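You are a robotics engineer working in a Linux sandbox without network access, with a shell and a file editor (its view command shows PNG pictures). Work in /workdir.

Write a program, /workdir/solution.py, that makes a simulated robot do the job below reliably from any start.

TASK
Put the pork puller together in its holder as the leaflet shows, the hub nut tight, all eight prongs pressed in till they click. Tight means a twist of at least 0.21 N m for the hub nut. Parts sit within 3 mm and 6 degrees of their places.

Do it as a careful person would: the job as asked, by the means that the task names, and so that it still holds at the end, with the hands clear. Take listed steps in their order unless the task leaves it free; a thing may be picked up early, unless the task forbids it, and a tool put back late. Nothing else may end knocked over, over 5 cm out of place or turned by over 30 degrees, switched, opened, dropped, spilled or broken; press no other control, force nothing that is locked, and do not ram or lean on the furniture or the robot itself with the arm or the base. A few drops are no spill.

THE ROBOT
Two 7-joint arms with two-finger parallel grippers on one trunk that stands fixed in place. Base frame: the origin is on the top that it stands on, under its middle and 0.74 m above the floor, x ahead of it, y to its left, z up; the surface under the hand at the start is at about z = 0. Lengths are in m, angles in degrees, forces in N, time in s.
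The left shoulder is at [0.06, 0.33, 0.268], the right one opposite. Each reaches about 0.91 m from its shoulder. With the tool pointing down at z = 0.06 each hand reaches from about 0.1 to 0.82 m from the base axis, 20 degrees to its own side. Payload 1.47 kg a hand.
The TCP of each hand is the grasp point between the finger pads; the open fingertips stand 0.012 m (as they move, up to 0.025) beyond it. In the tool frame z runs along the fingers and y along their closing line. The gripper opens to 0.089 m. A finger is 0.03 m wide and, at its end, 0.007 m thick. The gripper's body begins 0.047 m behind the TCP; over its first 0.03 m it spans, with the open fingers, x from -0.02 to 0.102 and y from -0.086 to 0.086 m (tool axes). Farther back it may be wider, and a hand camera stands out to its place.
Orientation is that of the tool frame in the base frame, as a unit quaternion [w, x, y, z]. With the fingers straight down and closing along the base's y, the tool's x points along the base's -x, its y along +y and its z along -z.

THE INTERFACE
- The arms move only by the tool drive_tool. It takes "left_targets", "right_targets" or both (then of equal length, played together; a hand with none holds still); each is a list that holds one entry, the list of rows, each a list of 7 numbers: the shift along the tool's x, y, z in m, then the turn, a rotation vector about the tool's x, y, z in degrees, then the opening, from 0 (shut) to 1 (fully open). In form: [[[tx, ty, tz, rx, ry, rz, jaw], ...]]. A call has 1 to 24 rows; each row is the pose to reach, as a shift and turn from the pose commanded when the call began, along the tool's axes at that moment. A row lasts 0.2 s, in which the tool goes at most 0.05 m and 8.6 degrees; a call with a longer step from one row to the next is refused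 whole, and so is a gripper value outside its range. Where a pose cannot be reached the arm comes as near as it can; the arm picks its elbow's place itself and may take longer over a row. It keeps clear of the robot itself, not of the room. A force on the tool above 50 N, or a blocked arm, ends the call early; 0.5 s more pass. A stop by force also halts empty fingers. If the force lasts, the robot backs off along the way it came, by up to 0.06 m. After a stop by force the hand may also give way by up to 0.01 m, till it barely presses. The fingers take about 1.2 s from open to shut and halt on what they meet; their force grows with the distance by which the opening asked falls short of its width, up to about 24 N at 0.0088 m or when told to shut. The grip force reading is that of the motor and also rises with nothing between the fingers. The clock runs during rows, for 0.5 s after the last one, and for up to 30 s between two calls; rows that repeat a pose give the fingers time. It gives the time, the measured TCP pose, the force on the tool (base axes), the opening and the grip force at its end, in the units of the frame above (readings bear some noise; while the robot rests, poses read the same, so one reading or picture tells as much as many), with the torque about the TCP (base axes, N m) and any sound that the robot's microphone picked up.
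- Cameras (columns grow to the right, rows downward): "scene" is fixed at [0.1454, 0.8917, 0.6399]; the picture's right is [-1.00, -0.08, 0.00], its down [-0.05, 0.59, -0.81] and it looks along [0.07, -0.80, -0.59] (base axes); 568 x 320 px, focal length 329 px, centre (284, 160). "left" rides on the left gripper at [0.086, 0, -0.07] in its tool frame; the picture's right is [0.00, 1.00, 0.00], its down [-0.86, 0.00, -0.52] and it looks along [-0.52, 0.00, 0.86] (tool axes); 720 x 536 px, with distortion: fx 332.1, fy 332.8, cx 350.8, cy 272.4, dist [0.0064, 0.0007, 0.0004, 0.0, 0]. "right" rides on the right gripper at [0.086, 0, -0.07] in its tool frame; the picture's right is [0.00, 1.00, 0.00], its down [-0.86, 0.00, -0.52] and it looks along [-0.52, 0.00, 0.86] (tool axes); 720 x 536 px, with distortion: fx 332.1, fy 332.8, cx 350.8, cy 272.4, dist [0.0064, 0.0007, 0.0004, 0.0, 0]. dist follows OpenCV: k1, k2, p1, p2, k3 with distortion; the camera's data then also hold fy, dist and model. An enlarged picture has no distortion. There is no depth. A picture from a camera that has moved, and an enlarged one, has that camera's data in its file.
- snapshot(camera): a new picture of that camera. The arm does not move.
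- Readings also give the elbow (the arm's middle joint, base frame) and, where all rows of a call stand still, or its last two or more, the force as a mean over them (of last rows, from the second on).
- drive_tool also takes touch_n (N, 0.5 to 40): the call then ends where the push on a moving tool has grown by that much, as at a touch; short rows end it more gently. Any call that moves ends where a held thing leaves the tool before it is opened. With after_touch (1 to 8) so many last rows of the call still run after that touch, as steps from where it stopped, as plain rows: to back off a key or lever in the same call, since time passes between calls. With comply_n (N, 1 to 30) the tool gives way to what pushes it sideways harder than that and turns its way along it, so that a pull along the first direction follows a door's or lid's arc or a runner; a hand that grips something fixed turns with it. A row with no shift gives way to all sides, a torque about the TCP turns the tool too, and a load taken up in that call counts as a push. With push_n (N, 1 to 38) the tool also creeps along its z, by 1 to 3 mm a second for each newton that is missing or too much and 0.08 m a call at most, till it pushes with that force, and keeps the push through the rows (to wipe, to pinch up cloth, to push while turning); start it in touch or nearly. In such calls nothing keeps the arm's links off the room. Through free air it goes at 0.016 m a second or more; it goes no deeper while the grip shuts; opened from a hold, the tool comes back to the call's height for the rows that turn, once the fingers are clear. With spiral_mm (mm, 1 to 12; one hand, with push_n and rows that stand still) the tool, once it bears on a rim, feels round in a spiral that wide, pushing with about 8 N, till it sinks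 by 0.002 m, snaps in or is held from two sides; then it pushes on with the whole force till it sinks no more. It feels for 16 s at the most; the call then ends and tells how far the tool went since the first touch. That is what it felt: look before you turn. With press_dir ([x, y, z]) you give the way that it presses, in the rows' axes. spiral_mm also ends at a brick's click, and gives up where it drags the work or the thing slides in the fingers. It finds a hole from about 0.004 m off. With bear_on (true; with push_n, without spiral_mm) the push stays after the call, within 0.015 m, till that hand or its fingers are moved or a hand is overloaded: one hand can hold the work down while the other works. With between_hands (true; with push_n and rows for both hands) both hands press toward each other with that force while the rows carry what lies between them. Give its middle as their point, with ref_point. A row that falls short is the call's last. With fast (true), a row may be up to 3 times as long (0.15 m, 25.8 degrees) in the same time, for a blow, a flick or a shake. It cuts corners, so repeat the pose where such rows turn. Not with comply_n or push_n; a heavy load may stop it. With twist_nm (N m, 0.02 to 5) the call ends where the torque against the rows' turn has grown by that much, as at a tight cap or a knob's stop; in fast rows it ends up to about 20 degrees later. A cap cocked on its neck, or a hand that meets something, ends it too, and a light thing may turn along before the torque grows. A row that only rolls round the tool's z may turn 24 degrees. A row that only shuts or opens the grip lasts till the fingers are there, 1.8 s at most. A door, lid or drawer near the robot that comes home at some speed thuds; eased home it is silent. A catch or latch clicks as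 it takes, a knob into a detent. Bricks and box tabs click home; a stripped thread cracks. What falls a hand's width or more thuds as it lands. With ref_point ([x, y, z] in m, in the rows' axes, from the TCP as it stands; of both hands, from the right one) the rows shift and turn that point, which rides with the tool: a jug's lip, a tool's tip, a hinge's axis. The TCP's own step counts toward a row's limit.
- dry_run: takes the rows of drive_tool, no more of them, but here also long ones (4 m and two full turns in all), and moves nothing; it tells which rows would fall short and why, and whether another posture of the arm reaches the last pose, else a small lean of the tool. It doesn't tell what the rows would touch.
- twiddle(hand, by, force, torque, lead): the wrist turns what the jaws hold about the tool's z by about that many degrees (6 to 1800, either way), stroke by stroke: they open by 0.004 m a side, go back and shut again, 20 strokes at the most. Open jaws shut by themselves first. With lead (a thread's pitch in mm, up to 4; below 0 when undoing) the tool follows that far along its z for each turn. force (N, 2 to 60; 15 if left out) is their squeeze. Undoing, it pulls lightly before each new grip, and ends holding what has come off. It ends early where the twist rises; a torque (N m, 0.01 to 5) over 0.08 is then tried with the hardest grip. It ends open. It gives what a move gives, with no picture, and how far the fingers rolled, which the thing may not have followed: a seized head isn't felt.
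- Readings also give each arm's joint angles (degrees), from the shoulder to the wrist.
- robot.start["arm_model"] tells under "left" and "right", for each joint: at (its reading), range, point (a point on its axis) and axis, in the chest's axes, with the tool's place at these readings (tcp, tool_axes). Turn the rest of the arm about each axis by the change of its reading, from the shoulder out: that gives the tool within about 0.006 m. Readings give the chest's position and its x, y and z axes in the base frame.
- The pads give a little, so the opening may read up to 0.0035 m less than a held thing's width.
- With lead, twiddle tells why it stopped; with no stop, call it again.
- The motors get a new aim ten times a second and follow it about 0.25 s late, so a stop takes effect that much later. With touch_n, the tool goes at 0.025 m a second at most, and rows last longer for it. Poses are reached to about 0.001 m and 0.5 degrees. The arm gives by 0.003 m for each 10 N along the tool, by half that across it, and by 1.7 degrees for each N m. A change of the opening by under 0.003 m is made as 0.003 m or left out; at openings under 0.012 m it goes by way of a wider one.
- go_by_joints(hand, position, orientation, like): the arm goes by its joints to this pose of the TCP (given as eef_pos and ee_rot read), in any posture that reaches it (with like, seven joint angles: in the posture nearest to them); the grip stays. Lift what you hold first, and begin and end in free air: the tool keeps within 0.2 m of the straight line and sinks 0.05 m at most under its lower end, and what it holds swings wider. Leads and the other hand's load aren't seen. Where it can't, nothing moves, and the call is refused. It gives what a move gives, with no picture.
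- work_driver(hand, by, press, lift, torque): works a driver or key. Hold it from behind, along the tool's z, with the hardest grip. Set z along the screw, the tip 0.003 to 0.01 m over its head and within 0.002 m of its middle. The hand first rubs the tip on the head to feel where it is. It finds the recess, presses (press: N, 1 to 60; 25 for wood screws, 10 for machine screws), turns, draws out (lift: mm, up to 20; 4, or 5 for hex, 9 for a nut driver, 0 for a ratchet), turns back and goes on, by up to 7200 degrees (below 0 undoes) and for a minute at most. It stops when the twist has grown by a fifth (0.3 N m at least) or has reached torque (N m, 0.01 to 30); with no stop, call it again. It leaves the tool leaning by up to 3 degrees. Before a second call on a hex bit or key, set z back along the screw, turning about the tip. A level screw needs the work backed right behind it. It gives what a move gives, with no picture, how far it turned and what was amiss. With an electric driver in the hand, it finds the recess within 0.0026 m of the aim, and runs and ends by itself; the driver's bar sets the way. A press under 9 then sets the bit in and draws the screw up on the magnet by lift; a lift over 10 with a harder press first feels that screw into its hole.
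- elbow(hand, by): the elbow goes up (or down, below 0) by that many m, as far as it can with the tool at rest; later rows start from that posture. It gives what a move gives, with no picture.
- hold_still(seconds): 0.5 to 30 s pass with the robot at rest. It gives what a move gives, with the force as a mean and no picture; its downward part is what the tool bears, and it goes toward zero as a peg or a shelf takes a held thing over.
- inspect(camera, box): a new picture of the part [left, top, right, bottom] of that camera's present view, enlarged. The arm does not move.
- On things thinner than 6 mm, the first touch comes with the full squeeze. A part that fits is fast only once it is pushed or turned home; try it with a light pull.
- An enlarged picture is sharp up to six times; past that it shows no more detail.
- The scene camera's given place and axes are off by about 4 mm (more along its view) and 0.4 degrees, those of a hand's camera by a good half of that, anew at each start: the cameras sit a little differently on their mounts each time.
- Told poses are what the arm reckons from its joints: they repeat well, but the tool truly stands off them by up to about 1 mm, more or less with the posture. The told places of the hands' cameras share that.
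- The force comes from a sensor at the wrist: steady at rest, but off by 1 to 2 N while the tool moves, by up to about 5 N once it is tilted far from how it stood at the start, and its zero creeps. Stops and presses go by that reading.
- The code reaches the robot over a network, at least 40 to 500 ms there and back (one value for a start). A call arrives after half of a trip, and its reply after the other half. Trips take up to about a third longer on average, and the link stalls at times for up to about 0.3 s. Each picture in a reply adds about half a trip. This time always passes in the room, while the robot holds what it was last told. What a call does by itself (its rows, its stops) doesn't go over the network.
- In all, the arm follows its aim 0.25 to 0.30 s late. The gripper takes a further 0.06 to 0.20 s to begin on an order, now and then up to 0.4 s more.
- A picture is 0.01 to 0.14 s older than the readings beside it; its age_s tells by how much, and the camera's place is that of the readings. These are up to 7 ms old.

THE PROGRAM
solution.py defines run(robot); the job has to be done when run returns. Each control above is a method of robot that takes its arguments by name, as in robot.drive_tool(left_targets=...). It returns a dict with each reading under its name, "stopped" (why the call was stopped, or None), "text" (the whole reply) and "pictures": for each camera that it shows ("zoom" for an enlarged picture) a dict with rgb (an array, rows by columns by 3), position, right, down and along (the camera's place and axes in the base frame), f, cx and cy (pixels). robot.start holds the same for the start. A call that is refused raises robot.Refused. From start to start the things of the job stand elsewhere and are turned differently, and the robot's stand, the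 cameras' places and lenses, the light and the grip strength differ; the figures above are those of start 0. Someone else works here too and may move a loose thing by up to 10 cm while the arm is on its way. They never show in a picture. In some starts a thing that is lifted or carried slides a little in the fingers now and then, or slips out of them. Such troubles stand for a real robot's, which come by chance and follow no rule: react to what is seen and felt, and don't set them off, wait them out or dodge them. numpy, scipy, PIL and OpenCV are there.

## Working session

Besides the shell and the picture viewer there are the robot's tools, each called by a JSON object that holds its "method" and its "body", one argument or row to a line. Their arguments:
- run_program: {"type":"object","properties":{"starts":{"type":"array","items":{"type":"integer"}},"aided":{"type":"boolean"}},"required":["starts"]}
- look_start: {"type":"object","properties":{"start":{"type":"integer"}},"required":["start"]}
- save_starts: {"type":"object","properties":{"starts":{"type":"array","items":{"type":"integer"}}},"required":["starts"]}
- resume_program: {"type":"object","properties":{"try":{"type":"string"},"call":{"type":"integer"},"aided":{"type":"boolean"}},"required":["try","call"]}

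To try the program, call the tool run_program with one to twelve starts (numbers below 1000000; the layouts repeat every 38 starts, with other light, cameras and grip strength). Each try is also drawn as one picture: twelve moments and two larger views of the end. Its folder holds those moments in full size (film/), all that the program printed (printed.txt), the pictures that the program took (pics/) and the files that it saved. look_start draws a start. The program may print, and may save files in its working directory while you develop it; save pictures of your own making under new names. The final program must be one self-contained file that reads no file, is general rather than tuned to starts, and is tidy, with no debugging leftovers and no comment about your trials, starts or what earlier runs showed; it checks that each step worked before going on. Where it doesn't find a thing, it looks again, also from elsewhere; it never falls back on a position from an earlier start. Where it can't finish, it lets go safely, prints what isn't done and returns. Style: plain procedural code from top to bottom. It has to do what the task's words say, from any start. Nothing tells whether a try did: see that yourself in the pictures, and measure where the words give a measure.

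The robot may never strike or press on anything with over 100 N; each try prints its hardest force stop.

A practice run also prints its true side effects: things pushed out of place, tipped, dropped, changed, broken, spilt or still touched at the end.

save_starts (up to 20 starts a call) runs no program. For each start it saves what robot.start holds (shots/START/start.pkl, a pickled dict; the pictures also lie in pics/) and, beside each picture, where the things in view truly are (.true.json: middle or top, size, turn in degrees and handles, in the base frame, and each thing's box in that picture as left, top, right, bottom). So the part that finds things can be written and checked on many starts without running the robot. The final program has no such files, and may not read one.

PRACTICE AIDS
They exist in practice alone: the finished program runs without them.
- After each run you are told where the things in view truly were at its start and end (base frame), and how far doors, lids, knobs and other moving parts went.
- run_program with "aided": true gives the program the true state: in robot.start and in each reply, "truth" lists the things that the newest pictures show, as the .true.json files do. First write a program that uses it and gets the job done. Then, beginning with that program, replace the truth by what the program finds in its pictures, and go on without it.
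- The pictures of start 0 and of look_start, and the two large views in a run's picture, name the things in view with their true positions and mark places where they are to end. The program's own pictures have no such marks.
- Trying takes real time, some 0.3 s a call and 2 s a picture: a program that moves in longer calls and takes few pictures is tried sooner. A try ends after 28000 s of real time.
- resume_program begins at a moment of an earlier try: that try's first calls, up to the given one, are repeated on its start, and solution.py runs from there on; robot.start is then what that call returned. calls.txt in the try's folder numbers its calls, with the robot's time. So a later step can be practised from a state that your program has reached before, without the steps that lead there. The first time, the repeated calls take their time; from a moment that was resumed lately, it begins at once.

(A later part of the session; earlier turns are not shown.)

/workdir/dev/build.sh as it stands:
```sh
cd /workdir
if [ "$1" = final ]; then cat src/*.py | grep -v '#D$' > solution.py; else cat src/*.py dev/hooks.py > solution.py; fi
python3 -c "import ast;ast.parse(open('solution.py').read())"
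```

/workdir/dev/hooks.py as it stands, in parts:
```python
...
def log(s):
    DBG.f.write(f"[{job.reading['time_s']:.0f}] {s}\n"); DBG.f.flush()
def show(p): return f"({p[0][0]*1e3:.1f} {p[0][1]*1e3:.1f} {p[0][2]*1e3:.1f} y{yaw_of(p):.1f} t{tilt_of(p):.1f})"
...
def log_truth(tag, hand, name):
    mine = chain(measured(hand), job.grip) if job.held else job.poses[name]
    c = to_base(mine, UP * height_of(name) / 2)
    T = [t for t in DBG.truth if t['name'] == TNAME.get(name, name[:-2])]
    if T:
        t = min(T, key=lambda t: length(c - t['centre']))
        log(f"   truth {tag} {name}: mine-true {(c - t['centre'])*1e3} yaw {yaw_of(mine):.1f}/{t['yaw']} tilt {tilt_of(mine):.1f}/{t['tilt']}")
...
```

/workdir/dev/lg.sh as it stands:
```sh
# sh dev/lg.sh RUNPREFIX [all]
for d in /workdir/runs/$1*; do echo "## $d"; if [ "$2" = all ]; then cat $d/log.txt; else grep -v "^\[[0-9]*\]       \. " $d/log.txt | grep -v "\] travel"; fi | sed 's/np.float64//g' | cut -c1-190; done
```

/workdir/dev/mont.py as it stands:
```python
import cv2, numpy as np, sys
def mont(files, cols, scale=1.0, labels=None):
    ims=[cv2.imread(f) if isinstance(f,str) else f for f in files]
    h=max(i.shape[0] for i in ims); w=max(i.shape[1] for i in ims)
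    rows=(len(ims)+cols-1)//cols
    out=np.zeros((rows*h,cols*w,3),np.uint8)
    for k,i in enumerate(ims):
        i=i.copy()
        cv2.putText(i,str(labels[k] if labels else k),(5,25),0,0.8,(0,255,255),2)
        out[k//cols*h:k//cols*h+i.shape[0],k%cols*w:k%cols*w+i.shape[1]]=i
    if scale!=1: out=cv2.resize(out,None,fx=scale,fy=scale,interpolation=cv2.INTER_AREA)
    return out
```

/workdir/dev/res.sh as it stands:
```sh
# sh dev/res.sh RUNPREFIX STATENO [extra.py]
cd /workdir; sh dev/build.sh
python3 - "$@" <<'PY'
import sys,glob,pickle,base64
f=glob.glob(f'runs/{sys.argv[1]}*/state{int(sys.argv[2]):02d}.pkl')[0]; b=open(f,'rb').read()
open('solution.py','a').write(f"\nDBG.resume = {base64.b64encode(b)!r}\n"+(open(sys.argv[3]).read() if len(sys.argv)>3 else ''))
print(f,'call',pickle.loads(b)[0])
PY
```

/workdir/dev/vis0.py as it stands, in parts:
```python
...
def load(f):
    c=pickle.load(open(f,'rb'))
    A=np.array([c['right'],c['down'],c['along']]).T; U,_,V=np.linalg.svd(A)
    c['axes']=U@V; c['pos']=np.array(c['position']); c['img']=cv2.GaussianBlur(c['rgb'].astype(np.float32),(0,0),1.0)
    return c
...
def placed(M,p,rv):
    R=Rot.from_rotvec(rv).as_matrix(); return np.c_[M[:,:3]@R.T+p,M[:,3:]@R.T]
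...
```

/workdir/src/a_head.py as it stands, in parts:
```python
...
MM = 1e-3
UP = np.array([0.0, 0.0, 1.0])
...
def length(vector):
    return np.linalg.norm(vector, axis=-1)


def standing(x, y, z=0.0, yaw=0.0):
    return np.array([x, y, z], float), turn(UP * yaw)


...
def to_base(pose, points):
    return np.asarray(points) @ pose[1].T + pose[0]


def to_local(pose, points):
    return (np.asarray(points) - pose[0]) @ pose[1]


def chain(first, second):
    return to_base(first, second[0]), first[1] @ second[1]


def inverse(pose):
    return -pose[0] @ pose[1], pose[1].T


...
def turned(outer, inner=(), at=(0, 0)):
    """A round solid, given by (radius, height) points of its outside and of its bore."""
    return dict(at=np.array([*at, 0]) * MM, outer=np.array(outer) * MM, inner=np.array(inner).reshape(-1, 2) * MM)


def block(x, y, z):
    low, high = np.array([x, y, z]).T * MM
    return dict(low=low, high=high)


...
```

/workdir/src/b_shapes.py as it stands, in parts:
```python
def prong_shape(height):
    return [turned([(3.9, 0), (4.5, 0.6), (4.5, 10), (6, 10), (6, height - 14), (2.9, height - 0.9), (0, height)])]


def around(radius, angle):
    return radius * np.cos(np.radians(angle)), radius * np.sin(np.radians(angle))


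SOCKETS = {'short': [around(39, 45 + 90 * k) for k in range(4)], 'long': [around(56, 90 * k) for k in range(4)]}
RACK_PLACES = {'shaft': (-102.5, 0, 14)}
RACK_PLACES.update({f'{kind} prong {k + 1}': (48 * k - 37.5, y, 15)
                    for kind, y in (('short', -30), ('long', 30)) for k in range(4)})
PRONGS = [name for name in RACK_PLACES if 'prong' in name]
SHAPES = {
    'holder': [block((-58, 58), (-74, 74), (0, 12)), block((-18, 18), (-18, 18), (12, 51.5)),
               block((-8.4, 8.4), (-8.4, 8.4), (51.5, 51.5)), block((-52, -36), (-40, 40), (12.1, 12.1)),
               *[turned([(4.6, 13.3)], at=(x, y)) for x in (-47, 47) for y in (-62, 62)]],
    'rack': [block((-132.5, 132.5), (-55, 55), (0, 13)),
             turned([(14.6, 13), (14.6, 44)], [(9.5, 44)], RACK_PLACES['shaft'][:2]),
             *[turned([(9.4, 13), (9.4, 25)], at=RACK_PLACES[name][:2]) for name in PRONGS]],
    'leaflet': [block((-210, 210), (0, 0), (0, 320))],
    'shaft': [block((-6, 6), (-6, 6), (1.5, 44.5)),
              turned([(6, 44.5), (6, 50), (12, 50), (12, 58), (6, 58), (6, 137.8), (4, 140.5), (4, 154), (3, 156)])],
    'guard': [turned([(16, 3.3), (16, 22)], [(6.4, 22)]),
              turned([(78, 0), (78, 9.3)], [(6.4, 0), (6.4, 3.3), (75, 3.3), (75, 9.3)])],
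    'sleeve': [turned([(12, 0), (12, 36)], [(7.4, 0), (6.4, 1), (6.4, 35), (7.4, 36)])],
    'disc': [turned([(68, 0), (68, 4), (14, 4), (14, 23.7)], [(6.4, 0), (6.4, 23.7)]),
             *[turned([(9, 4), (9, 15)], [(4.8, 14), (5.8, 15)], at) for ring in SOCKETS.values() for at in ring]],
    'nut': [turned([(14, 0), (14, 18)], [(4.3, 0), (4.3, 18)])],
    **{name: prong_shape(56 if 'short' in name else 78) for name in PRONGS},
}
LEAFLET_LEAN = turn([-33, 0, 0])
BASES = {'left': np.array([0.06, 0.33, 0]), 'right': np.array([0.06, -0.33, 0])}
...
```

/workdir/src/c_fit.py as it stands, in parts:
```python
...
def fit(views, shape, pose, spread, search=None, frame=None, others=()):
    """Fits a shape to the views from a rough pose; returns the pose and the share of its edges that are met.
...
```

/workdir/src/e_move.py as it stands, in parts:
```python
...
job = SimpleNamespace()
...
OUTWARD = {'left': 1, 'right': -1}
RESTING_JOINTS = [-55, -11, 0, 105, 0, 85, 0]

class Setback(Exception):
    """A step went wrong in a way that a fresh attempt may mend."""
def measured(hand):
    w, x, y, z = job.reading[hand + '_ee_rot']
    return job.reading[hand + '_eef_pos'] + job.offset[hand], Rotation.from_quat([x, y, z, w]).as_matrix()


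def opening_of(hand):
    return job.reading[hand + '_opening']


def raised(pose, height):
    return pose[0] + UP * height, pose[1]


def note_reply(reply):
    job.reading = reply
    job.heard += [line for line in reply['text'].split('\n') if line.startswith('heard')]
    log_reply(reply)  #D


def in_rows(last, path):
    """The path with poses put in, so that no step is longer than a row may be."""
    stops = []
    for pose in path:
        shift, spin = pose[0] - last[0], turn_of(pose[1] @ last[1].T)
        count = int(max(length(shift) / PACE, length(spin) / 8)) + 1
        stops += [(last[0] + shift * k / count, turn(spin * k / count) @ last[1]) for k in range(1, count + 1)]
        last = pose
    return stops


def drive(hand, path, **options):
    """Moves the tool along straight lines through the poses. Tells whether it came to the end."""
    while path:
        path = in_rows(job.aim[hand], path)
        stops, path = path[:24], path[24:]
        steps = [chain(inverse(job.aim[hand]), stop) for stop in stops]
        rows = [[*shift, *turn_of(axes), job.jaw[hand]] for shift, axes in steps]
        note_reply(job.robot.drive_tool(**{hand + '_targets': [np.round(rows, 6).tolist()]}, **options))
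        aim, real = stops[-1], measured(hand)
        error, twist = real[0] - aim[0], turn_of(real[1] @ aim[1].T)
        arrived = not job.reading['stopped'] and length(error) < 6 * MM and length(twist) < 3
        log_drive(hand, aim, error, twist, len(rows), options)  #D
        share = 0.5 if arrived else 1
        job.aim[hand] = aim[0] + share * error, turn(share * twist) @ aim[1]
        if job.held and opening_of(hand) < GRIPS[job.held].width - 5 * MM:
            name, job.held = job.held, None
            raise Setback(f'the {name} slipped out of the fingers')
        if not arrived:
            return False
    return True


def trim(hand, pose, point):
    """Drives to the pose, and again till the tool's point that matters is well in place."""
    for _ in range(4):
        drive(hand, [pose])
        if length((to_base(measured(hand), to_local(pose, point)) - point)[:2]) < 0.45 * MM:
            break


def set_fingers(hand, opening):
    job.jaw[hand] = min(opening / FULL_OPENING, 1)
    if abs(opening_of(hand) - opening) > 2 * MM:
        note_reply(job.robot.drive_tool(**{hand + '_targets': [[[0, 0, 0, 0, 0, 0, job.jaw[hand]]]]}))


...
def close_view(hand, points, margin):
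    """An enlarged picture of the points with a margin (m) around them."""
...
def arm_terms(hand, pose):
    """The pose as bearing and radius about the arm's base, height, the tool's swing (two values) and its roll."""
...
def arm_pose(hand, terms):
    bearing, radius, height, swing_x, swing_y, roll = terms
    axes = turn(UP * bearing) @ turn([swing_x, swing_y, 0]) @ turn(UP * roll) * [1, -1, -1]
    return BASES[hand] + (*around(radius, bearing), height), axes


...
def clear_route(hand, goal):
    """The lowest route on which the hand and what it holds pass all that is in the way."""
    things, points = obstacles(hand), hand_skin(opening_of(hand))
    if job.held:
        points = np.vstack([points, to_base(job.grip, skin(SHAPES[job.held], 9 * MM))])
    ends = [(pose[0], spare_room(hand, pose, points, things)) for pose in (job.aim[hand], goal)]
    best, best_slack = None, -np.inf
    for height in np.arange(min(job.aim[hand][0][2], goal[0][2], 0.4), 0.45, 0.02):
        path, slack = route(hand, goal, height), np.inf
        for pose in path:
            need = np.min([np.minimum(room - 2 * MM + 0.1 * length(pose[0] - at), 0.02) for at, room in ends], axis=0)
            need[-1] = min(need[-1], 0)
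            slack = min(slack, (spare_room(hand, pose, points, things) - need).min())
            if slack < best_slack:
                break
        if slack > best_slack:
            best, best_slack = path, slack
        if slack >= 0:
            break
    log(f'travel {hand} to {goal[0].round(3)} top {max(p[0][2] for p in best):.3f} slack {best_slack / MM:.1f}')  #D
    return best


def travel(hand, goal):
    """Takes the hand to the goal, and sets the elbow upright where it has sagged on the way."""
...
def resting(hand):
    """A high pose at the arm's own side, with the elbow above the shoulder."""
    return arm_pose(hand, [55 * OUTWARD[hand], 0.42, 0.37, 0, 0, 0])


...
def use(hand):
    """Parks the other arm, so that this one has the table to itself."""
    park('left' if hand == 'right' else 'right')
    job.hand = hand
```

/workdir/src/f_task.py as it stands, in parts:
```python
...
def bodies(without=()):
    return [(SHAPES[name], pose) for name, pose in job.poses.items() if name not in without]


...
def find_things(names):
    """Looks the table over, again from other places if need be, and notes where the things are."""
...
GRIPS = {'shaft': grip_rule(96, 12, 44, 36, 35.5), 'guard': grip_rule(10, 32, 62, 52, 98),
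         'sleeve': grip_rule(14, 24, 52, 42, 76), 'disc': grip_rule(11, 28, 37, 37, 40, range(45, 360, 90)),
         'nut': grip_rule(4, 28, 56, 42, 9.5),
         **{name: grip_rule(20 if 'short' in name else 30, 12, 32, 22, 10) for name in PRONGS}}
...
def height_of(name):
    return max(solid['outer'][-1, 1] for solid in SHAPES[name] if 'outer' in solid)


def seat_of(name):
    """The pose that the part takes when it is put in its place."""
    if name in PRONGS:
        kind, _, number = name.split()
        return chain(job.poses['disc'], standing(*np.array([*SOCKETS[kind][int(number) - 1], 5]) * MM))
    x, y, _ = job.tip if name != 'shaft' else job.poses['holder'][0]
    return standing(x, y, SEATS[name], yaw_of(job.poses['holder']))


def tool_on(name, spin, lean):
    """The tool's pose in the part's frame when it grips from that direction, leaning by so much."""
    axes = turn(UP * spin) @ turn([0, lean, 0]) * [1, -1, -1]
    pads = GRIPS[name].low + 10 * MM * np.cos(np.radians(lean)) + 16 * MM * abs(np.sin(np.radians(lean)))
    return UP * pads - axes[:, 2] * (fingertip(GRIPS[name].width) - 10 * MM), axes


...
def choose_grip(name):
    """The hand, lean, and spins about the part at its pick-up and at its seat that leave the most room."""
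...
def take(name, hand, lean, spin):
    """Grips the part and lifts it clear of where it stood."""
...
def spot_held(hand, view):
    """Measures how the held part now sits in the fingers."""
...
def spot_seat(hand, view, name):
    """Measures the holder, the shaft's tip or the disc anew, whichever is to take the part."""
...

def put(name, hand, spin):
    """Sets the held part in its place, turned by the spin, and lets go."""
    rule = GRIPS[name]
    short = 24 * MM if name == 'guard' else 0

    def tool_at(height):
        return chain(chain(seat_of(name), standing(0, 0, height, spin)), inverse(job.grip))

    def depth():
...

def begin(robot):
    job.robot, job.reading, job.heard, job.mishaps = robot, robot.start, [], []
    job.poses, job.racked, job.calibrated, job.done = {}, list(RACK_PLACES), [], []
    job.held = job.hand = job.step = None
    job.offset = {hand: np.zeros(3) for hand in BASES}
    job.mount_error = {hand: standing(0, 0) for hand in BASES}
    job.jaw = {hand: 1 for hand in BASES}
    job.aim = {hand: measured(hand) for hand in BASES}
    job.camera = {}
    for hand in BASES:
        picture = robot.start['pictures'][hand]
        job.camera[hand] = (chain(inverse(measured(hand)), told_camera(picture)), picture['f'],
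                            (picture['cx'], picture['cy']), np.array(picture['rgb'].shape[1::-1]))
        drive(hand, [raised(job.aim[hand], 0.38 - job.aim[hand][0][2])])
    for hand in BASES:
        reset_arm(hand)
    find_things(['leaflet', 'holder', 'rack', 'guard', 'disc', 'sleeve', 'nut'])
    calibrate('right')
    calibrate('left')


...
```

View /workdir/start0/pics/000_scene.png

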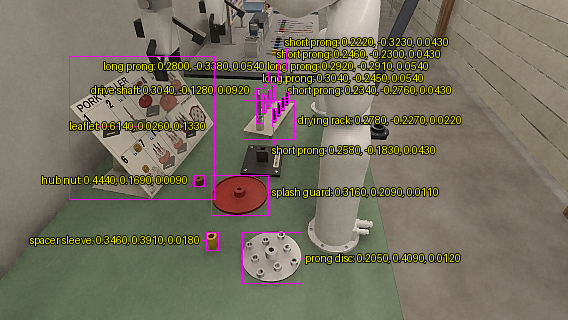

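```bash
cd /workdir; python3 - <<'E'
import re
p='src/b_shapes.py'; s=open(p).read()
a=s.index("SOCKETS = "); b=s.index("LEAFLET_LEAN")
s=s[:a]+'''SOCKETS = {'short': [around(39, 45 + 90 * k) for k in range(4)], 'long': [around(56, 90 * k) for k in range(4)]}
RACK_PLACES = {'shaft': (-102.5, 0, 14)}
RACK_PLACES.update({f'{kind} prong {k + 1}': (48.1 * k - 37.4, y, 15)
                    for kind, y in (('short', -30.1), ('long', 30.1)) for k in range(4)})
PRONGS = [name for name in RACK_PLACES if 'prong' in name]
SHAPES = {
    'holder': [block((-59.5, 59.5), (-74.6, 74.6), (0, 11.6)), block((-17.9, 17.9), (-17.9, 17.9), (11.6, 51.5)),
               block((-8.5, 8.5), (-8.5, 8.5), (51.5, 51.5)), block((-52.2, -36), (-40.2, 40.2), (11.7, 11.7)),
               *[turned([(4.65, 13.3)], at=(x, y)) for x in (-47.1, 47.1) for y in (-62.1, 62.1)]],
    'rack': [block((-132.3, 132.3), (-54.8, 54.8), (0, 13.4)),
             turned([(14.9, 13.4), (14.9, 44)], [(9.8, 44)], RACK_PLACES['shaft'][:2]),
             *[turned([(9.4, 13.4), (9.4, 24.6)], at=RACK_PLACES[name][:2]) for name in PRONGS]],
    'leaflet': [block((-210, 210), (0, 0), (0, 320))],
    'shaft': [block((-6, 6), (-6, 6), (1.5, 44.5)),
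              turned([(6, 44.5), (6, 50), (12, 50), (12, 58), (6, 58), (6, 137.8), (4, 140.5), (4, 154), (3, 156)])],
    'guard': [turned([(16, 3.3), (16, 22)], [(6.4, 22)]),
              turned([(78, 0), (78, 9.3)], [(6.4, 0), (6.4, 3.3), (75, 3.3), (75, 9.3)])],
    'sleeve': [turned([(12, 0), (12, 36)], [(7.4, 0), (6.4, 1), (6.4, 35), (7.4, 36)])],
    'disc': [turned([(68, 0), (68, 5), (14, 5), (14, 24)], [(6.4, 0), (6.4, 24)]),
             *[turned([(9, 5), (9, 16)], [(5, 14.5), (5.8, 16)], at) for ring in SOCKETS.values() for at in ring]],
    'nut': [turned([(14, 0), (14, 18)], [(4.3, 0), (4.3, 18)])],
    **{name: prong_shape(56 if 'short' in name else 78) for name in PRONGS},
}
'''+s[b:]
open(p,'w').write(s)
p='src/e_move.py'; s=open(p).read()
s=s.replace("RESTING_JOINTS = [-55,","RESTING_JOINTS = [-45,").replace("[55 * OUTWARD[hand], 0.42","[45 * OUTWARD[hand], 0.42")
open(p,'w').write(s)
E
sh dev/lg.sh 018 all | grep -n "park\|reset\|travel" | head -20; sh dev/lg.sh 018 all | head -30; cat dev/plans.py dev/lib.py
```

```text
4:[9] travel left to [0.25 0.55 0.37] top 0.370 slack 30.0
6:[11] travel left to [0.35 0.37 0.37] top 0.370 slack 30.0
8:[13] travel left to [0.3  0.16 0.37] top 0.370 slack 30.0
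10:[15] travel left to [0.3  0.67 0.37] top 0.371 slack 30.0
12:[20] travel right to [ 0.25 -0.55  0.37] top 0.370 slack 30.0
14:[21] travel right to [ 0.35 -0.37  0.37] top 0.370 slack 30.0
16:[23] travel right to [ 0.3  -0.16  0.37] top 0.370 slack 30.0
25:[26] travel right to [ 0.28 -0.05  0.22] top 0.363 slack 30.0
28:[43] travel right to [ 0.28 -0.05  0.11] top 0.183 slack 28.1
31:[45] travel right to [ 0.28 -0.05  0.11] top 0.110 slack 28.1
34:[49] travel right to [ 0.28 -0.05  0.11] top 0.110 slack 28.1
37:[53] travel right to [ 0.28 -0.05  0.22] top 0.220 slack 30.0
41:[55] travel right to [ 0.3  -0.67  0.37] top 0.370 slack 30.0
44:[66] travel left to [ 0.27 -0.05  0.22] top 0.365 slack 30.0
48:[75] travel left to [ 0.27 -0.05  0.11] top 0.183 slack 29.2
51:[79] travel left to [ 0.27 -0.05  0.11] top 0.110 slack 27.9
54:[84] travel left to [ 0.27 -0.05  0.11] top 0.110 slack 28.0
57:[89] travel left to [ 0.27 -0.05  0.22] top 0.220 slack 30.0
63:[92] travel left to [0.3  0.67 0.37] top 0.370 slack 30.0
66:[107] travel right to [ 0.4  -0.17  0.21] top 0.360 slack 1.5
## /workdir/runs/018_start6
[1]       . l n1 (319.2 32.9 379.6 y-179.9 t179.8) err [ 0.1  0.4 -0.4] [0. 0. 0.] F[-0.1 -0.3 -0.2] o88.7 J[  39  -15    7  108    2   87 -133] 
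[2]       . r n2 (438.1 -460.0 380.6 y-179.9 t179.7) err [-0.2 -0.6  0.6] [ 0.   -0.11 -0.  ] F[ 0.1 -0.1 -0.3] o88.7 J[-71 -20  41 106  13  89 148] 
[9] travel left to [0.25 0.55 0.37] top 0.370 slack 30.0
[11]       . l n5 (246.8 552.1 369.3 y49.8 t149.0) err [ 0.39 -0.05 -0.7 ] [0.25 0.28 0.05] F[-0.1  0.2  0.3] o88.7 J[-50 -63   0 150   0  62   0] 
[11] travel left to [0.35 0.37 0.37] top 0.370 slack 30.0
[13]       . l n6 (346.3 369.8 370.9 y7.9 t148.9) err [-0.88 -0.56  0.9 ] [ 0.16 -0.04  0.02] F[-0.1  0.2  0. ] o88.7 J[-23 -65   8 149  14  64 -12] 
[13] travel left to [0.3  0.16 0.37] top 0.370 slack 30.0
[15]       . l n6 (295.7 162.9 371.8 y-35.1 t148.8) err [-1.85 -0.76  1.8 ] [-0.29 -0.07 -0.23] F[-0.2  0.   0.2] o88.7 J[  3 -67  15 148  27  69 -25] 
[15] travel left to [0.3  0.67 0.37] top 0.371 slack 30.0
[20]       . l n18 (300.9 674.6 369.9 y55.0 t179.7) err [-0.    0.56 -0.1 ] [-0.26 -0.    0.03] F[-0.3  0.1  0. ] o88.7 J[-47 -10  -6 104  -1  85   0] 
[20] travel right to [ 0.25 -0.55  0.37] top 0.370 slack 30.0
[21]       . r n5 (246.3 -552.0 370.0 y-49.6 t149.1) err [-0.11  0.15  0.  ] [-0.09  0.24  0.26] F[ 0.   0.3 -0.2] o88.7 J[-50 -63   0 150   0  62   0] 
[21] travel right to [ 0.35 -0.37  0.37] top 0.370 slack 30.0
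[23]       . r n6 (346.6 -370.1 370.2 y-8.3 t149.2) err [-0.58  0.26  0.2 ] [ 0.06  0.19 -0.31] F[-0.1  0.1 -0.2] o88.7 J[-23 -64   8 149  14  64 -12] 
[23] travel right to [ 0.3  -0.16  0.37] top 0.370 slack 30.0
[26]       . r n6 (296.9 -163.9 370.9 y35.4 t149.0) err [-0.65 -0.24  0.9 ] [-0.19 -0.11  0.23] F[ 0.  -0.1 -0.5] o88.7 J[  3 -67  15 148  27  69 -24] 
[26] find leaflet (517.0 7.0 0.0 y-97.5 t33.0) q0.89 (775.8 -408.2 0.0 y-90.0 t33.0) q0.51
[26] find holder (275.0 -49.4 0.0 y-0.2 t0.0) q0.76 (274.7 -49.4 0.0 y179.9 t0.0) q0.56
[26] find rack (372.9 -265.6 0.0 y-104.6 t0.0) q0.50 (365.9 -285.1 0.0 y75.4 t0.0) q0.24
[26] find guard (177.9 140.3 0.0 y0.0 t0.0) q0.51
[26] find disc (315.0 339.7 0.0 y20.8 t0.0) q0.45 (320.6 335.7 0.0 y21.2 t0.0) q0.38
[26] find sleeve (427.1 -42.6 0.0 y0.0 t0.0) q0.77 (427.0 -42.6 0.0 y0.0 t0.0) q0.76
[26] find nut (435.1 153.3 0.0 y0.0 t0.0) q0.78 (435.0 153.3 0.0 y0.0 t0.0) q0.78
[26] travel right to [ 0.28 -0.05  0.22] top 0.363 slack 30.0
[42]       . r n19 (275.2 -50.1 220.0 y-67.4 t179.9) err [ 0.22 -0.7   0.  ] [ 0.1  -0.06  0.05] F[ 0.   0.1 -0.2] o88.7 J[-26 -58  60 136  48  85  77] 
[43]    fit#1 v7 holder (272.2 -49.4 2.1 y-0.1 t0.1) moved [-2.83 -0.01  2.09] q0.84
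[43] travel right to [ 0.28 -0.05  0.11] top 0.183 slack 28.1
[45]       . r n3 (274.8 -49.4 110.2 y-47.4 t179.7) err [-0.18  0.    0.2 ] [0.14 0.31 0.07] F[ 0.   0.2 -0.1] o88.7 J[ 31 -11  21 150   7  41  94] 
[45]    fit#2 v8 holder (272.2 -48.8 1.9 y-0.2 t0.1) moved [-2.76  0.62  1.89] q0.71
import sys
exec(open('/workdir/dev/lib.py').read())
for f in ('e_move','f_task'): exec(open(f'/workdir/src/{f}.py').read())
LOG=[]
def log(s): LOG.append(s)
def setup(start):
    T=truth(start)
    job.wall=0.72; job.poses={}; job.racked=list(RACK_PLACES); job.mishaps=[]
    for k,n in NAMES.items():
        if n not in T: print(start,'missing',n); continue
        c=T[n]['centre']; job.poses[k]=standing(c[0],c[1],0,T[n]['yaw'])
    l=job.poses.get('leaflet',standing(0.6,0,0,-90)); job.poses['leaflet']=(l[0]-l[1][:,1]*0.087,l[1]@LEAFLET_LEAN)
    if 'rack' in job.poses: set_rack(job.poses['rack'])
    return T
if __name__=='__main__':
    H=json.load(open('/workdir/dev/holders.json'))
    for s in map(int,sys.argv[1:]) if sys.argv[1:] else range(38):
        setup(s); job.poses['holder']=standing(*H[str(s)]); job.tip=job.poses['holder'][0]+UP*0.172; out=f'{s} H{H[str(s)]} '; t=time.process_time()
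        for name in STEPS:
            if name not in job.poses: out+='| ? '; job.poses[name]=seat_of(name); continue
            try:
                hand,lean,a,b=choose_grip(name); cost=float(LOG[-1].split('float64(')[1].split(')')[0])
                out+=f'|{name[0]}{name[-1]} {hand[0].upper()}{cost:.0f}'+(f' l{lean}' if lean else '')
            except Setback as e: out+=f'| {name} NONE {job.poses[name][0][:2]}'; a=b=0
            job.poses[name]=chain(seat_of(name),standing(0,0,0,b-a))
            if name in job.racked: job.racked.remove(name)
        print(out,f'{time.process_time()-t:.0f}s',flush=True)
import sys,glob,pickle,json,time; sys.path.insert(0,'/workdir/dev')
from mont import mont
for f in ('a_head','b_shapes','c_fit','d_find'): exec(open(f'/workdir/src/{f}.py').read())
np.set_printoptions(precision=2,suppress=True,linewidth=170)
K={'left':np.r_[np.array([-1.6752,-0.6678,-1.3551])/1e3,[-0.2842,-0.146,0.0722]],'right':np.r_[np.array([-0.1986,-2.7372,0.0194])/1e3,[-0.1459,-0.141,-0.0315]]}
def L(run,i):
    c=pickle.load(open(glob.glob(f'/workdir/runs/{run}*/v{i:03d}.pkl')[0],'rb'))
    A=np.array([c['right'],c['down'],c['along']]).T; U,_,V=np.linalg.svd(A); k=K[c['hand']]
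    v=SimpleNamespace(rgb=c['rgb'],pose=chain((np.array(c['position']),U@V),(k[:3],turn(k[3:]))),focal=np.array([c['f']]*2),centre=np.array([c['cx'],c['cy']])-0.5,bulge=0,screens=[],tcp=(c['tcp'],c['R']))
    return prepare(v)
def overlay(v,bodies,gain=1):
    im=np.clip(v.rgb[...,::-1].astype(float)*gain,0,255).astype(np.uint8).copy()
    for shape,pose in bodies:
        P,n=visible_edges(v,shape,pose,[b for b in bodies if b[0] is not shape])
        if not len(P): continue
        px=project(v,P); o,c=edge_offsets(v,px,n,2)
        for (a,b),oo,cc in zip(px,o,c): cv2.circle(im,(int(a*16),int(b*16)),16,(0,255,0) if cc>0.4 and abs(oo)<1.2 else (255,0,255),-1,cv2.LINE_AA,4)
    return im
def fitdims(views,make,g0,gs,poses,ps,reaches=(14,10,7,5,4,3,2,2)):
    "make(g)->shape; poses per group of views"
    g0=np.array(g0,float); ng=len(g0); units=np.array([MM]*3+[1]*3)
    spread=np.r_[gs,np.tile(np.array(ps)*units,len(poses))]; x=np.zeros(len(spread))
    def place(x,i): return shifted(poses[i],x[ng+6*i:ng+6*i+6],(poses[i][0],np.eye(3)))
    for reach in reaches:
        H=np.eye(len(x)); b=-x/np.maximum(spread,1e-12); rows=[];offs=[];cl=[]
        for i,grp in enumerate(views):
            for v in grp:
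                P,n=visible_edges(v,make(g0+x[:ng]),place(x,i)); px=project(v,P); o,c=edge_offsets(v,px,n,reach)
                J=[]
                from scipy.spatial import cKDTree
                for k in range(len(x)):
                    y=x.copy(); y[k]+=spread[k]*1e-3
                    if k<ng:
                        eye=to_local(place(x,i),v.pose[0]); sp=min(4*MM,max(MM,7*length(place(x,i)[0]-v.pose[0])/v.focal[0]))
                        E=to_base(place(y,i),shape_edges(make(g0+y[:ng]),eye,sp)[:,:3]); d,j=cKDTree(E).query(P); Q=np.where((d<2e-5)[:,None],E[j],P)
                    else: Q=to_base(place(y,i),to_local(place(x,i),P))
                    J.append(((project(v,Q)-px)*n).sum(1)*1e3)
                rows.append(np.array(J).T);offs.append(o);cl.append(c)
        J=np.vstack(rows);o=np.hstack(offs);c=np.hstack(cl);st=np.zeros(len(x))
        for _ in range(8):
            w=0.2*c/(1+((o-J@st)/(0.3*reach))**2); st=np.linalg.solve((J.T*w)@J+H,(J.T*w)@o+b)
        x=x+st*spread
    print('dims',g0+x[:ng],'q',np.mean(c*(abs(o-J@st)<1.2)))
    out=[place(x,i) for i in range(len(poses))]
    for p in out: print('  pose',p[0]*1e3,round(yaw_of(p),2),round(tilt_of(p),2))
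    return g0+x[:ng],out
def snap(png):
    c=json.load(open(png[:-4]+'.json')); rgb=cv2.imread(png)[...,::-1].copy()
    A=np.array([c['right'],c['down'],c['along']]).T; U,_,V=np.linalg.svd(A)
    pose=(np.array(c['position']),U@V)
    v=SimpleNamespace(rgb=rgb,pose=pose,focal=np.array([c['f'],c.get('fy',c['f'])]),centre=np.array([c['cx'],c['cy']])-0.5,bulge=c.get('dist',[0])[0],screens=[],name=png)
    v.hand='left' if 'left' in png else 'right'
    v.tcp=chain(pose,inverse((np.array([0.0853,0,-0.0699]),np.array([[0,1,0],[-0.856,0,-0.517],[-0.517,0,0.856]]).T)))
    return prepare(v)
def truth(start):
    T={}
    for cam in ('scene','left','right'):
        for t in json.load(open(f'/workdir/shots/{start%38}/pics/000_{cam}.true.json'))['things']: T.setdefault(t['name'],t)
    return T
def survey(d):
    V=[snap(f) for f in sorted(glob.glob(d+'/pics/0*.png')) if '000_' not in f][:4]
    for v in V: v.screens=[(finger_shape(0.0888),v.tcp)]; v.masks=colour_masks(v)
    return V
NAMES=dict(guard='splash guard',sleeve='spacer sleeve',disc='prong disc',nut='hub nut',rack='drying rack',leaflet='leaflet')
def showmap(l):
    im=np.zeros(l['green'].shape+(3,))
    for k,c in dict(green=(0,120,0),red=(0,0,255),yellow=(0,255,255),grey=(200,200,200)).items(): im+=l[k][...,None]*c
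    return np.clip(im,0,255).astype(np.uint8)[::-1,::-1]
```

View /workdir/runs/018_start6/film.png

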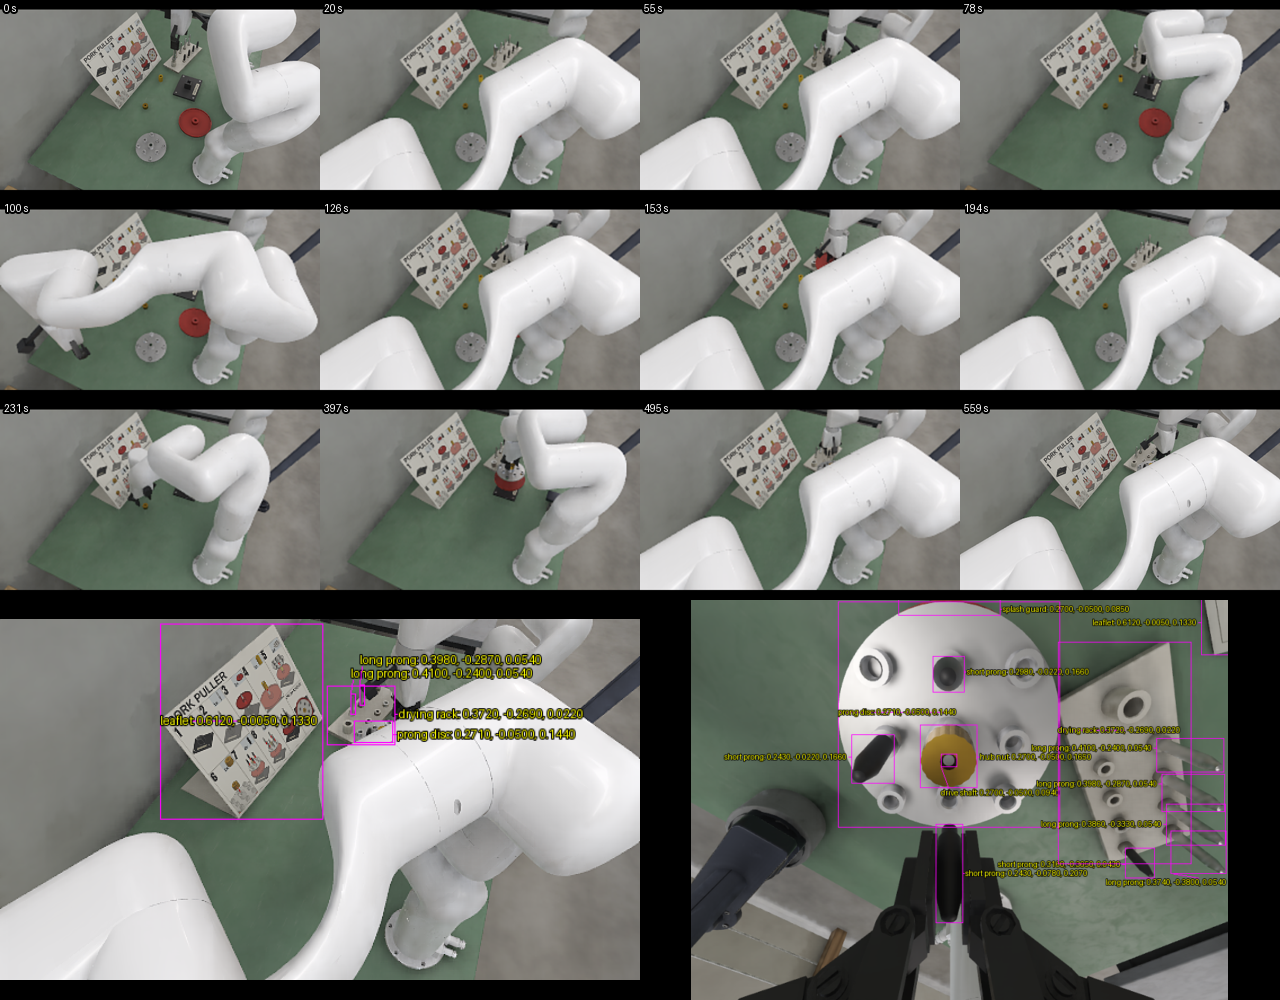

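```bash
cd /workdir; cat runs/018_start6/printed.txt | head -40; ls runs/018_start6/film; python3 -c "
import json
d=json.load(open('shots/0/pics/000_scene.true.json')); print(d.keys()); print(json.dumps(d)[:2500])"
```

```text
the short prong 3 does not go in
00_0s.png
01_20s.png
02_55s.png
03_78s.png
04_100s.png
05_126s.png
06_153s.png
07_194s.png
08_231s.png
09_397s.png
10_495s.png
11_559s.png
dict_keys(['time_s', 'things'])
{"time_s": 0.0, "things": [{"name": "drive shaft", "centre": [0.304, -0.128, 0.092], "size": [0.024, 0.024, 0.156], "yaw": -105.0, "tilt": 0, "foot_top_z": [0.014, 0.17], "box": [256, 88, 263, 123]}, {"name": "splash guard", "centre": [0.316, 0.209, 0.011], "size": [0.156, 0.156, 0.022], "yaw": 164.0, "tilt": 0, "foot_top_z": [0.0, 0.022], "box": [211, 175, 268, 215]}, {"name": "spacer sleeve", "centre": [0.346, 0.391, 0.018], "size": [0.024, 0.024, 0.036], "yaw": 82.0, "tilt": 0, "foot_top_z": [0.0, 0.036], "box": [206, 232, 218, 250]}, {"name": "prong disc", "centre": [0.205, 0.409, 0.012], "size": [0.136, 0.136, 0.024], "yaw": -109.0, "tilt": 0, "foot_top_z": [0.0, 0.024], "box": [242, 232, 301, 283]}, {"name": "hub nut", "centre": [0.444, 0.169, 0.009], "size": [0.028, 0.028, 0.018], "yaw": -92.0, "tilt": 0, "foot_top_z": [0.0, 0.018], "box": [194, 175, 204, 186]}, {"name": "long prong", "centre": [0.304, -0.245, 0.054], "size": [0.012, 0.012, 0.078], "yaw": -105.0, "tilt": 0, "foot_top_z": [0.015, 0.093], "box": [262, 95, 266, 112]}, {"name": "long prong", "centre": [0.292, -0.291, 0.054], "size": [0.012, 0.012, 0.078], "yaw": -105.0, "tilt": 0, "foot_top_z": [0.015, 0.093], "box": [267, 90, 270, 106]}, {"name": "long prong", "centre": [0.28, -0.338, 0.054], "size": [0.012, 0.012, 0.078], "yaw": -105.0, "tilt": 0, "foot_top_z": [0.015, 0.093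], "box": [271, 85, 274, 101]}, {"name": "short prong", "centre": [0.258, -0.183, 0.043], "size": [0.012, 0.012, 0.056], "yaw": -105.0, "tilt": 0, "foot_top_z": [0.015, 0.071], "box": [272, 108, 276, 120]}, {"name": "short prong", "centre": [0.246, -0.23, 0.043], "size": [0.012, 0.012, 0.056], "yaw": -105.0, "tilt": 0, "foot_top_z": [0.015, 0.071], "box": [277, 102, 280, 114]}, {"name": "short prong", "centre": [0.234, -0.276, 0.043], "size": [0.012, 0.012, 0.056], "yaw": -105.0, "tilt": 0, "foot_top_z": [0.015, 0.071], "box": [281, 97, 284, 109]}, {"name": "short prong", "centre": [0.222, -0.323, 0.043], "size": [0.012, 0.012, 0.056], "yaw": -105.0, "tilt": 0, "foot_top_z": [0.015, 0.071], "box": [285, 92, 288, 103]}, {"name": "leaflet", "centre": [0.614, 0.026, 0.133], "size": [0.42, 0.193, 0.265], "yaw": -99.0, "tilt": 0, "foot_top_z": [0.0, 0.265], "box": [69, 56, 214, 199]}, {"name": "drying rack", "centre": [0.278, -0.227, 0.022], "size": [0.265, 0.11, 0.044], "yaw": -105.0, "tilt": 0, "foot_top_z": [0.0, 0.044], "box": [243, 100, 294, 139]}]}
```

```bash
cd /workdir; python3 - <<'E'
p='src/f_task.py'; s=open(p).read()
s=s.replace("int(number) - 1], 5]) * MM))","int(number) - 1], 6]) * MM))")
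a=s.index("def put(name"); b=s.index("def begin(")
s=s[:a]+'''def push(hand, force, **options):
    """Pushes straight down with the force, and leaves the tool pressing."""
    rows = [[0, 0, 0, 0, 0, 0, job.jaw[hand]]] * 5
    note_reply(job.robot.drive_tool(**{hand + '_targets': [rows]}, push_n=force, **options))
    log(f'   push {force} {show(measured(hand))} F{job.reading[hand + "_ft_force"]} {job.reading["text"].split("elbow")[-1][20:400]!r}')  #D
    job.aim[hand] = measured(hand)
    check_hold(hand)


def put(name, hand, spin):
    """Sets the held part in its place, turned by the spin, and lets go."""
    rule = GRIPS[name]
    short = 24 * MM if name == 'guard' else 0

    def tool_at(height):
        return chain(chain(seat_of(name), standing(0, 0, height, spin)), inverse(job.grip))

    def is_in():
        depth = rule.entry - to_local(seat_of(name), chain(measured(hand), job.grip)[0])[2]
        log(f'   depth {depth / MM:.1f} of {rule.entry / MM:.1f}')  #D
        return depth > max(rule.entry - short - 6 * MM, 5 * MM)

    travel(hand, tool_at(rule.entry + 0.03))
    for _ in range(3):
        part = chain(measured(hand), job.grip)
        mouth = seat_of(name)[0] + UP * rule.entry
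        if name in ('guard', 'disc'):
            spot_held(hand, close_view(hand, part[0], 0.08))
        else:
            view = close_view(hand, [part[0] + UP * height_of(name), mouth], 0.025)
            spot_held(hand, view)
            spot_seat(hand, view, name)
        log_truth('above', hand, name)  #D
        trim(hand, tool_at(rule.entry + 4 * MM), mouth)
        drive(hand, [tool_at(short or -2 * MM)], touch_n=4)
        if not is_in():
            push(hand, 6, spiral_mm=3, press_dir=(-UP @ job.aim[hand][1]).tolist())
        if is_in():
            break
        drive(hand, [tool_at(rule.entry + 0.03)])
    else:
        raise Setback(f'the {name} does not go in')
    job.held, job.poses[name] = None, chain(seat_of(name), standing(0, 0, 0, spin))
    set_fingers(hand, rule.release)
    drive(hand, [raised(job.aim[hand], max(height_of(name), 0 if name in PRONGS else rule.entry - short) - rule.low + 0.012)])


def check_seat(name, hand):
    """Measures the placed part; returns how far it stands above its seat."""
    pose = job.poses[name]
    ends = to_base(pose, [0 * UP, height_of(name) * UP])
    view = close_view(hand, ends, 0.08 if name in ('guard', 'disc') else 0.03)
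    spin = 3 * (name == 'disc')
    seen, merit = fit([view], SHAPES[name], pose, [0.5, 0.5, 3, 0.5, 0.5, spin], [0, 0, 8, 0, 0, spin], others=bodies([name]))
    log_truth('placed', hand, name)  #D
    job.seen = seen
    return seen[0][2] - pose[0][2]


def onto_nut(hand):
    """Brings the open fingers round the nut, upright and with the wrist in the middle of its range."""
    nut = job.poses['nut']
    pose = arm_pose(hand, [*arm_terms(hand, chain(nut, tool_on('nut', 0, 0)))[:5], 0])
    set_fingers(hand, GRIPS['nut'].release)
    travel(hand, raised(pose, 0.025))
    job.poses['nut'] = raised(nut, check_seat('nut', hand))
    pose = job.poses['nut'][0] + pose[0] - nut[0], pose[1]
    trim(hand, raised(pose, 0.025), job.poses['nut'][0] + 0.025 * UP)
    if not drive(hand, [pose], touch_n=4):
        raise Setback('the fingers met something on the way down to the nut')


def off_nut(hand):
    job.aim[hand] = measured(hand)
    set_fingers(hand, GRIPS['nut'].release)
    drive(hand, [raised(job.aim[hand], 0.03)])


def nut_is_tight(hand):
    """Turns the nut on with the hardest grip, and tells whether it stands the twist."""
    onto_nut(hand)
    set_fingers(hand, 0)
    before = job.reading[hand + '_wrist_torque'][2]
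    rows = [[0, 0, 0, 0, 0, k, 0] for k in range(1, 21)]
    note_reply(job.robot.drive_tool(**{hand + '_targets': [rows]}, twist_nm=0.27))
    twist = job.reading[hand + '_wrist_torque'][2] - before
    tight = 'torque grew' in (job.reading['stopped'] or '') or twist > 0.23
    log(f'   twist {before} {twist} {show(measured(hand))} {job.reading[hand + "_grip_force"]} {job.reading["stopped"]}')  #D
    off_nut(hand)
    return tight


def tighten(hand):
    for _ in range(8):
        onto_nut(hand)
        note_reply(job.robot.twiddle(hand=hand, by=1800, force=15, torque=0.3, lead=1.25))
        log('   twiddle ' + job.reading['text'].split('fingers rolled')[-1].replace('\\n', ' ') + show(measured(hand)))  #D
        seated = bool(job.reading['stopped'])
        off_nut(hand)
        if seated and nut_is_tight(hand):
            break
    else:
        raise Setback('the nut does not get tight')
    check_seat('disc', hand)


def clicked():
    return any('snap' in sound or 'click' in sound for sound in job.heard)


def press(name, hand):
    """Presses a prong that stands in its socket home with the shut fingertips."""
    top = to_base(job.poses[name], UP * height_of(name))
    axes = arm_pose(hand, arm_terms(hand, measured(hand)) * [1, 1, 1, 0, 0, 1])[1]
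    inward = (BASES[hand] - top) * [1, 1, 0]
    goal = top + 0.025 * UP + 1.5 * MM * inward / length(inward), axes
    set_fingers(hand, 0)
    trim(hand, raised(goal, 0.008), top + 0.008 * UP)
    drive(hand, [raised(goal, -0.001)], touch_n=3)
    log(f'   touch {(measured(hand)[0] - goal[0]) / MM}')  #D
    for force in (14, 20, 26, 32, 38):
        if clicked():
            break
        push(hand, force)
        log(f'   press {force} {(measured(hand)[0] - goal[0]) / MM} {job.heard}')  #D
    drive(hand, [raised(job.aim[hand], 0.02 + 0.65 * MM * force)])
    if not clicked():
        raise Setback(f'the {name} did not click')


def fit_part(name):
    """Does what is left to do for the part."""
    if name not in job.placed:
        if not job.held:
            if name not in job.poses:
                find_things(['rack' if name in job.racked else name])
            hand, lean, pick_spin, put_spin = choose_grip(name)
            use(hand)
            job.spin, job.heard = put_spin - pick_spin, []
            take(name, hand, lean, pick_spin)
        put(name, job.hand, job.spin)
        check_seat(name, job.hand)
        job.placed.append(name)
    if name == 'shaft':
        job.tip = to_base(job.poses['shaft'], UP * height_of('shaft'))
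    if name == 'nut':
        tighten(job.hand)
    if name in PRONGS:
        press(name, job.hand)


'''+s[b:]
s=s.replace("job.poses, job.racked, job.calibrated, job.done = {}, list(RACK_PLACES), [], []","job.poses, job.racked, job.calibrated, job.placed, job.done = {}, list(RACK_PLACES), [], [], []")
s=s.replace('''                if job.held:
                    return
''','')
open(p,'w').write(s)
p='src/e_move.py'; s=open(p).read()
s=s.replace('''        if job.held and opening_of(hand) < GRIPS[job.held].width - 5 * MM:
            name, job.held = job.held, None
            raise Setback(f'the {name} slipped out of the fingers')
''','''        check_hold(hand)
''')
s=s.replace('''def in_rows(''','''def check_hold(hand):
    if job.held and opening_of(hand) < GRIPS[job.held].width - 5 * MM:
        name, job.held = job.held, None
        raise Setback(f'the {name} slipped out of the fingers')


def in_rows(''')
open(p,'w').write(s)
E
cat > /tmp/x.py <<'E'
_b2=begin
def begin(robot):
    _b2(robot); job.placed=list(job.done)
E
sh dev/res.sh 018 8 /tmp/x.py
```

```text
runs/018_start6/state08.pkl call 242
```

{"method": "resume_program", "body": {
  "try": "018_start6",
  "call": 242,
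  "aided": true
}}

```text
start 6: the program ran to its end; ended at 613 s after 63 calls; force stops 0; side effects: none; picture: runs/019_start6/film.png
truly, at the start (base frame, m): drive shaft middle [0.398, -0.17, 0.092], turned -105.0 degrees; splash guard middle [0.173, 0.14, 0.011], turned -92.0 degrees; spacer sleeve middle [0.428, -0.044, 0.018], turned 128.0 degrees; prong disc middle [0.316, 0.335, 0.012], turned -69.0 degrees; hub nut middle [0.43, 0.151, 0.009], turned -149.0 degrees; long prong middle [0.411, -0.24, 0.054], turned -105.0 degrees; long prong middle [0.399, -0.287, 0.054], turned -105.0 degrees; long prong middle [0.386, -0.333, 0.054], turned -105.0 degrees; long prong middle [0.374, -0.379, 0.054], turned -105.0 degrees; short prong middle [0.353, -0.225, 0.043], turned -105.0 degrees; short prong middle [0.341, -0.271, 0.043], turned -105.0 degrees; short prong middle [0.328, -0.318, 0.043], turned -105.0 degrees; short prong middle [0.316, -0.364, 0.043], turned -105.0 degrees; drying rack middle [0.372, -0.269, 0.022], turned -105.0 degrees; leaflet middle [0.612, -0.005, 0.133], turned -97.0 degrees
truly, at the end (base frame, m): drive shaft middle [0.27, -0.05, 0.094], turned -90.0 degrees; splash guard middle [0.27, -0.05, 0.085], turned -59.0 degrees; spacer sleeve middle [0.27, -0.049, 0.114], turned 143.0 degrees; prong disc middle [0.271, -0.05, 0.144], turned -90.0 degrees; hub nut middle [0.27, -0.05, 0.165], turned 161.0 degrees; long prong middle [0.41, -0.24, 0.054], turned -104.0 degrees; long prong middle [0.398, -0.287, 0.054], turned -104.0 degrees; long prong middle [0.386, -0.333, 0.054], turned -104.0 degrees; long prong middle [0.374, -0.38, 0.054], turned -104.0 degrees; short prong middle [0.298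, -0.022, 0.166], turned -92.0 degrees; short prong middle [0.243, -0.022, 0.166], turned -88.0 degrees; short prong middle [0.243, -0.077, 0.167], turned 177.0 degrees; short prong middle [0.316, -0.365, 0.043], turned -104.0 degrees; drying rack middle [0.372, -0.269, 0.022], turned -104.0 degrees; leaflet middle [0.612, -0.005, 0.133], turned -97.0 degrees
the short prong 3 did not click
the short prong 3 did not click
the short prong 3 did not click
the short prong 3 did not click
```

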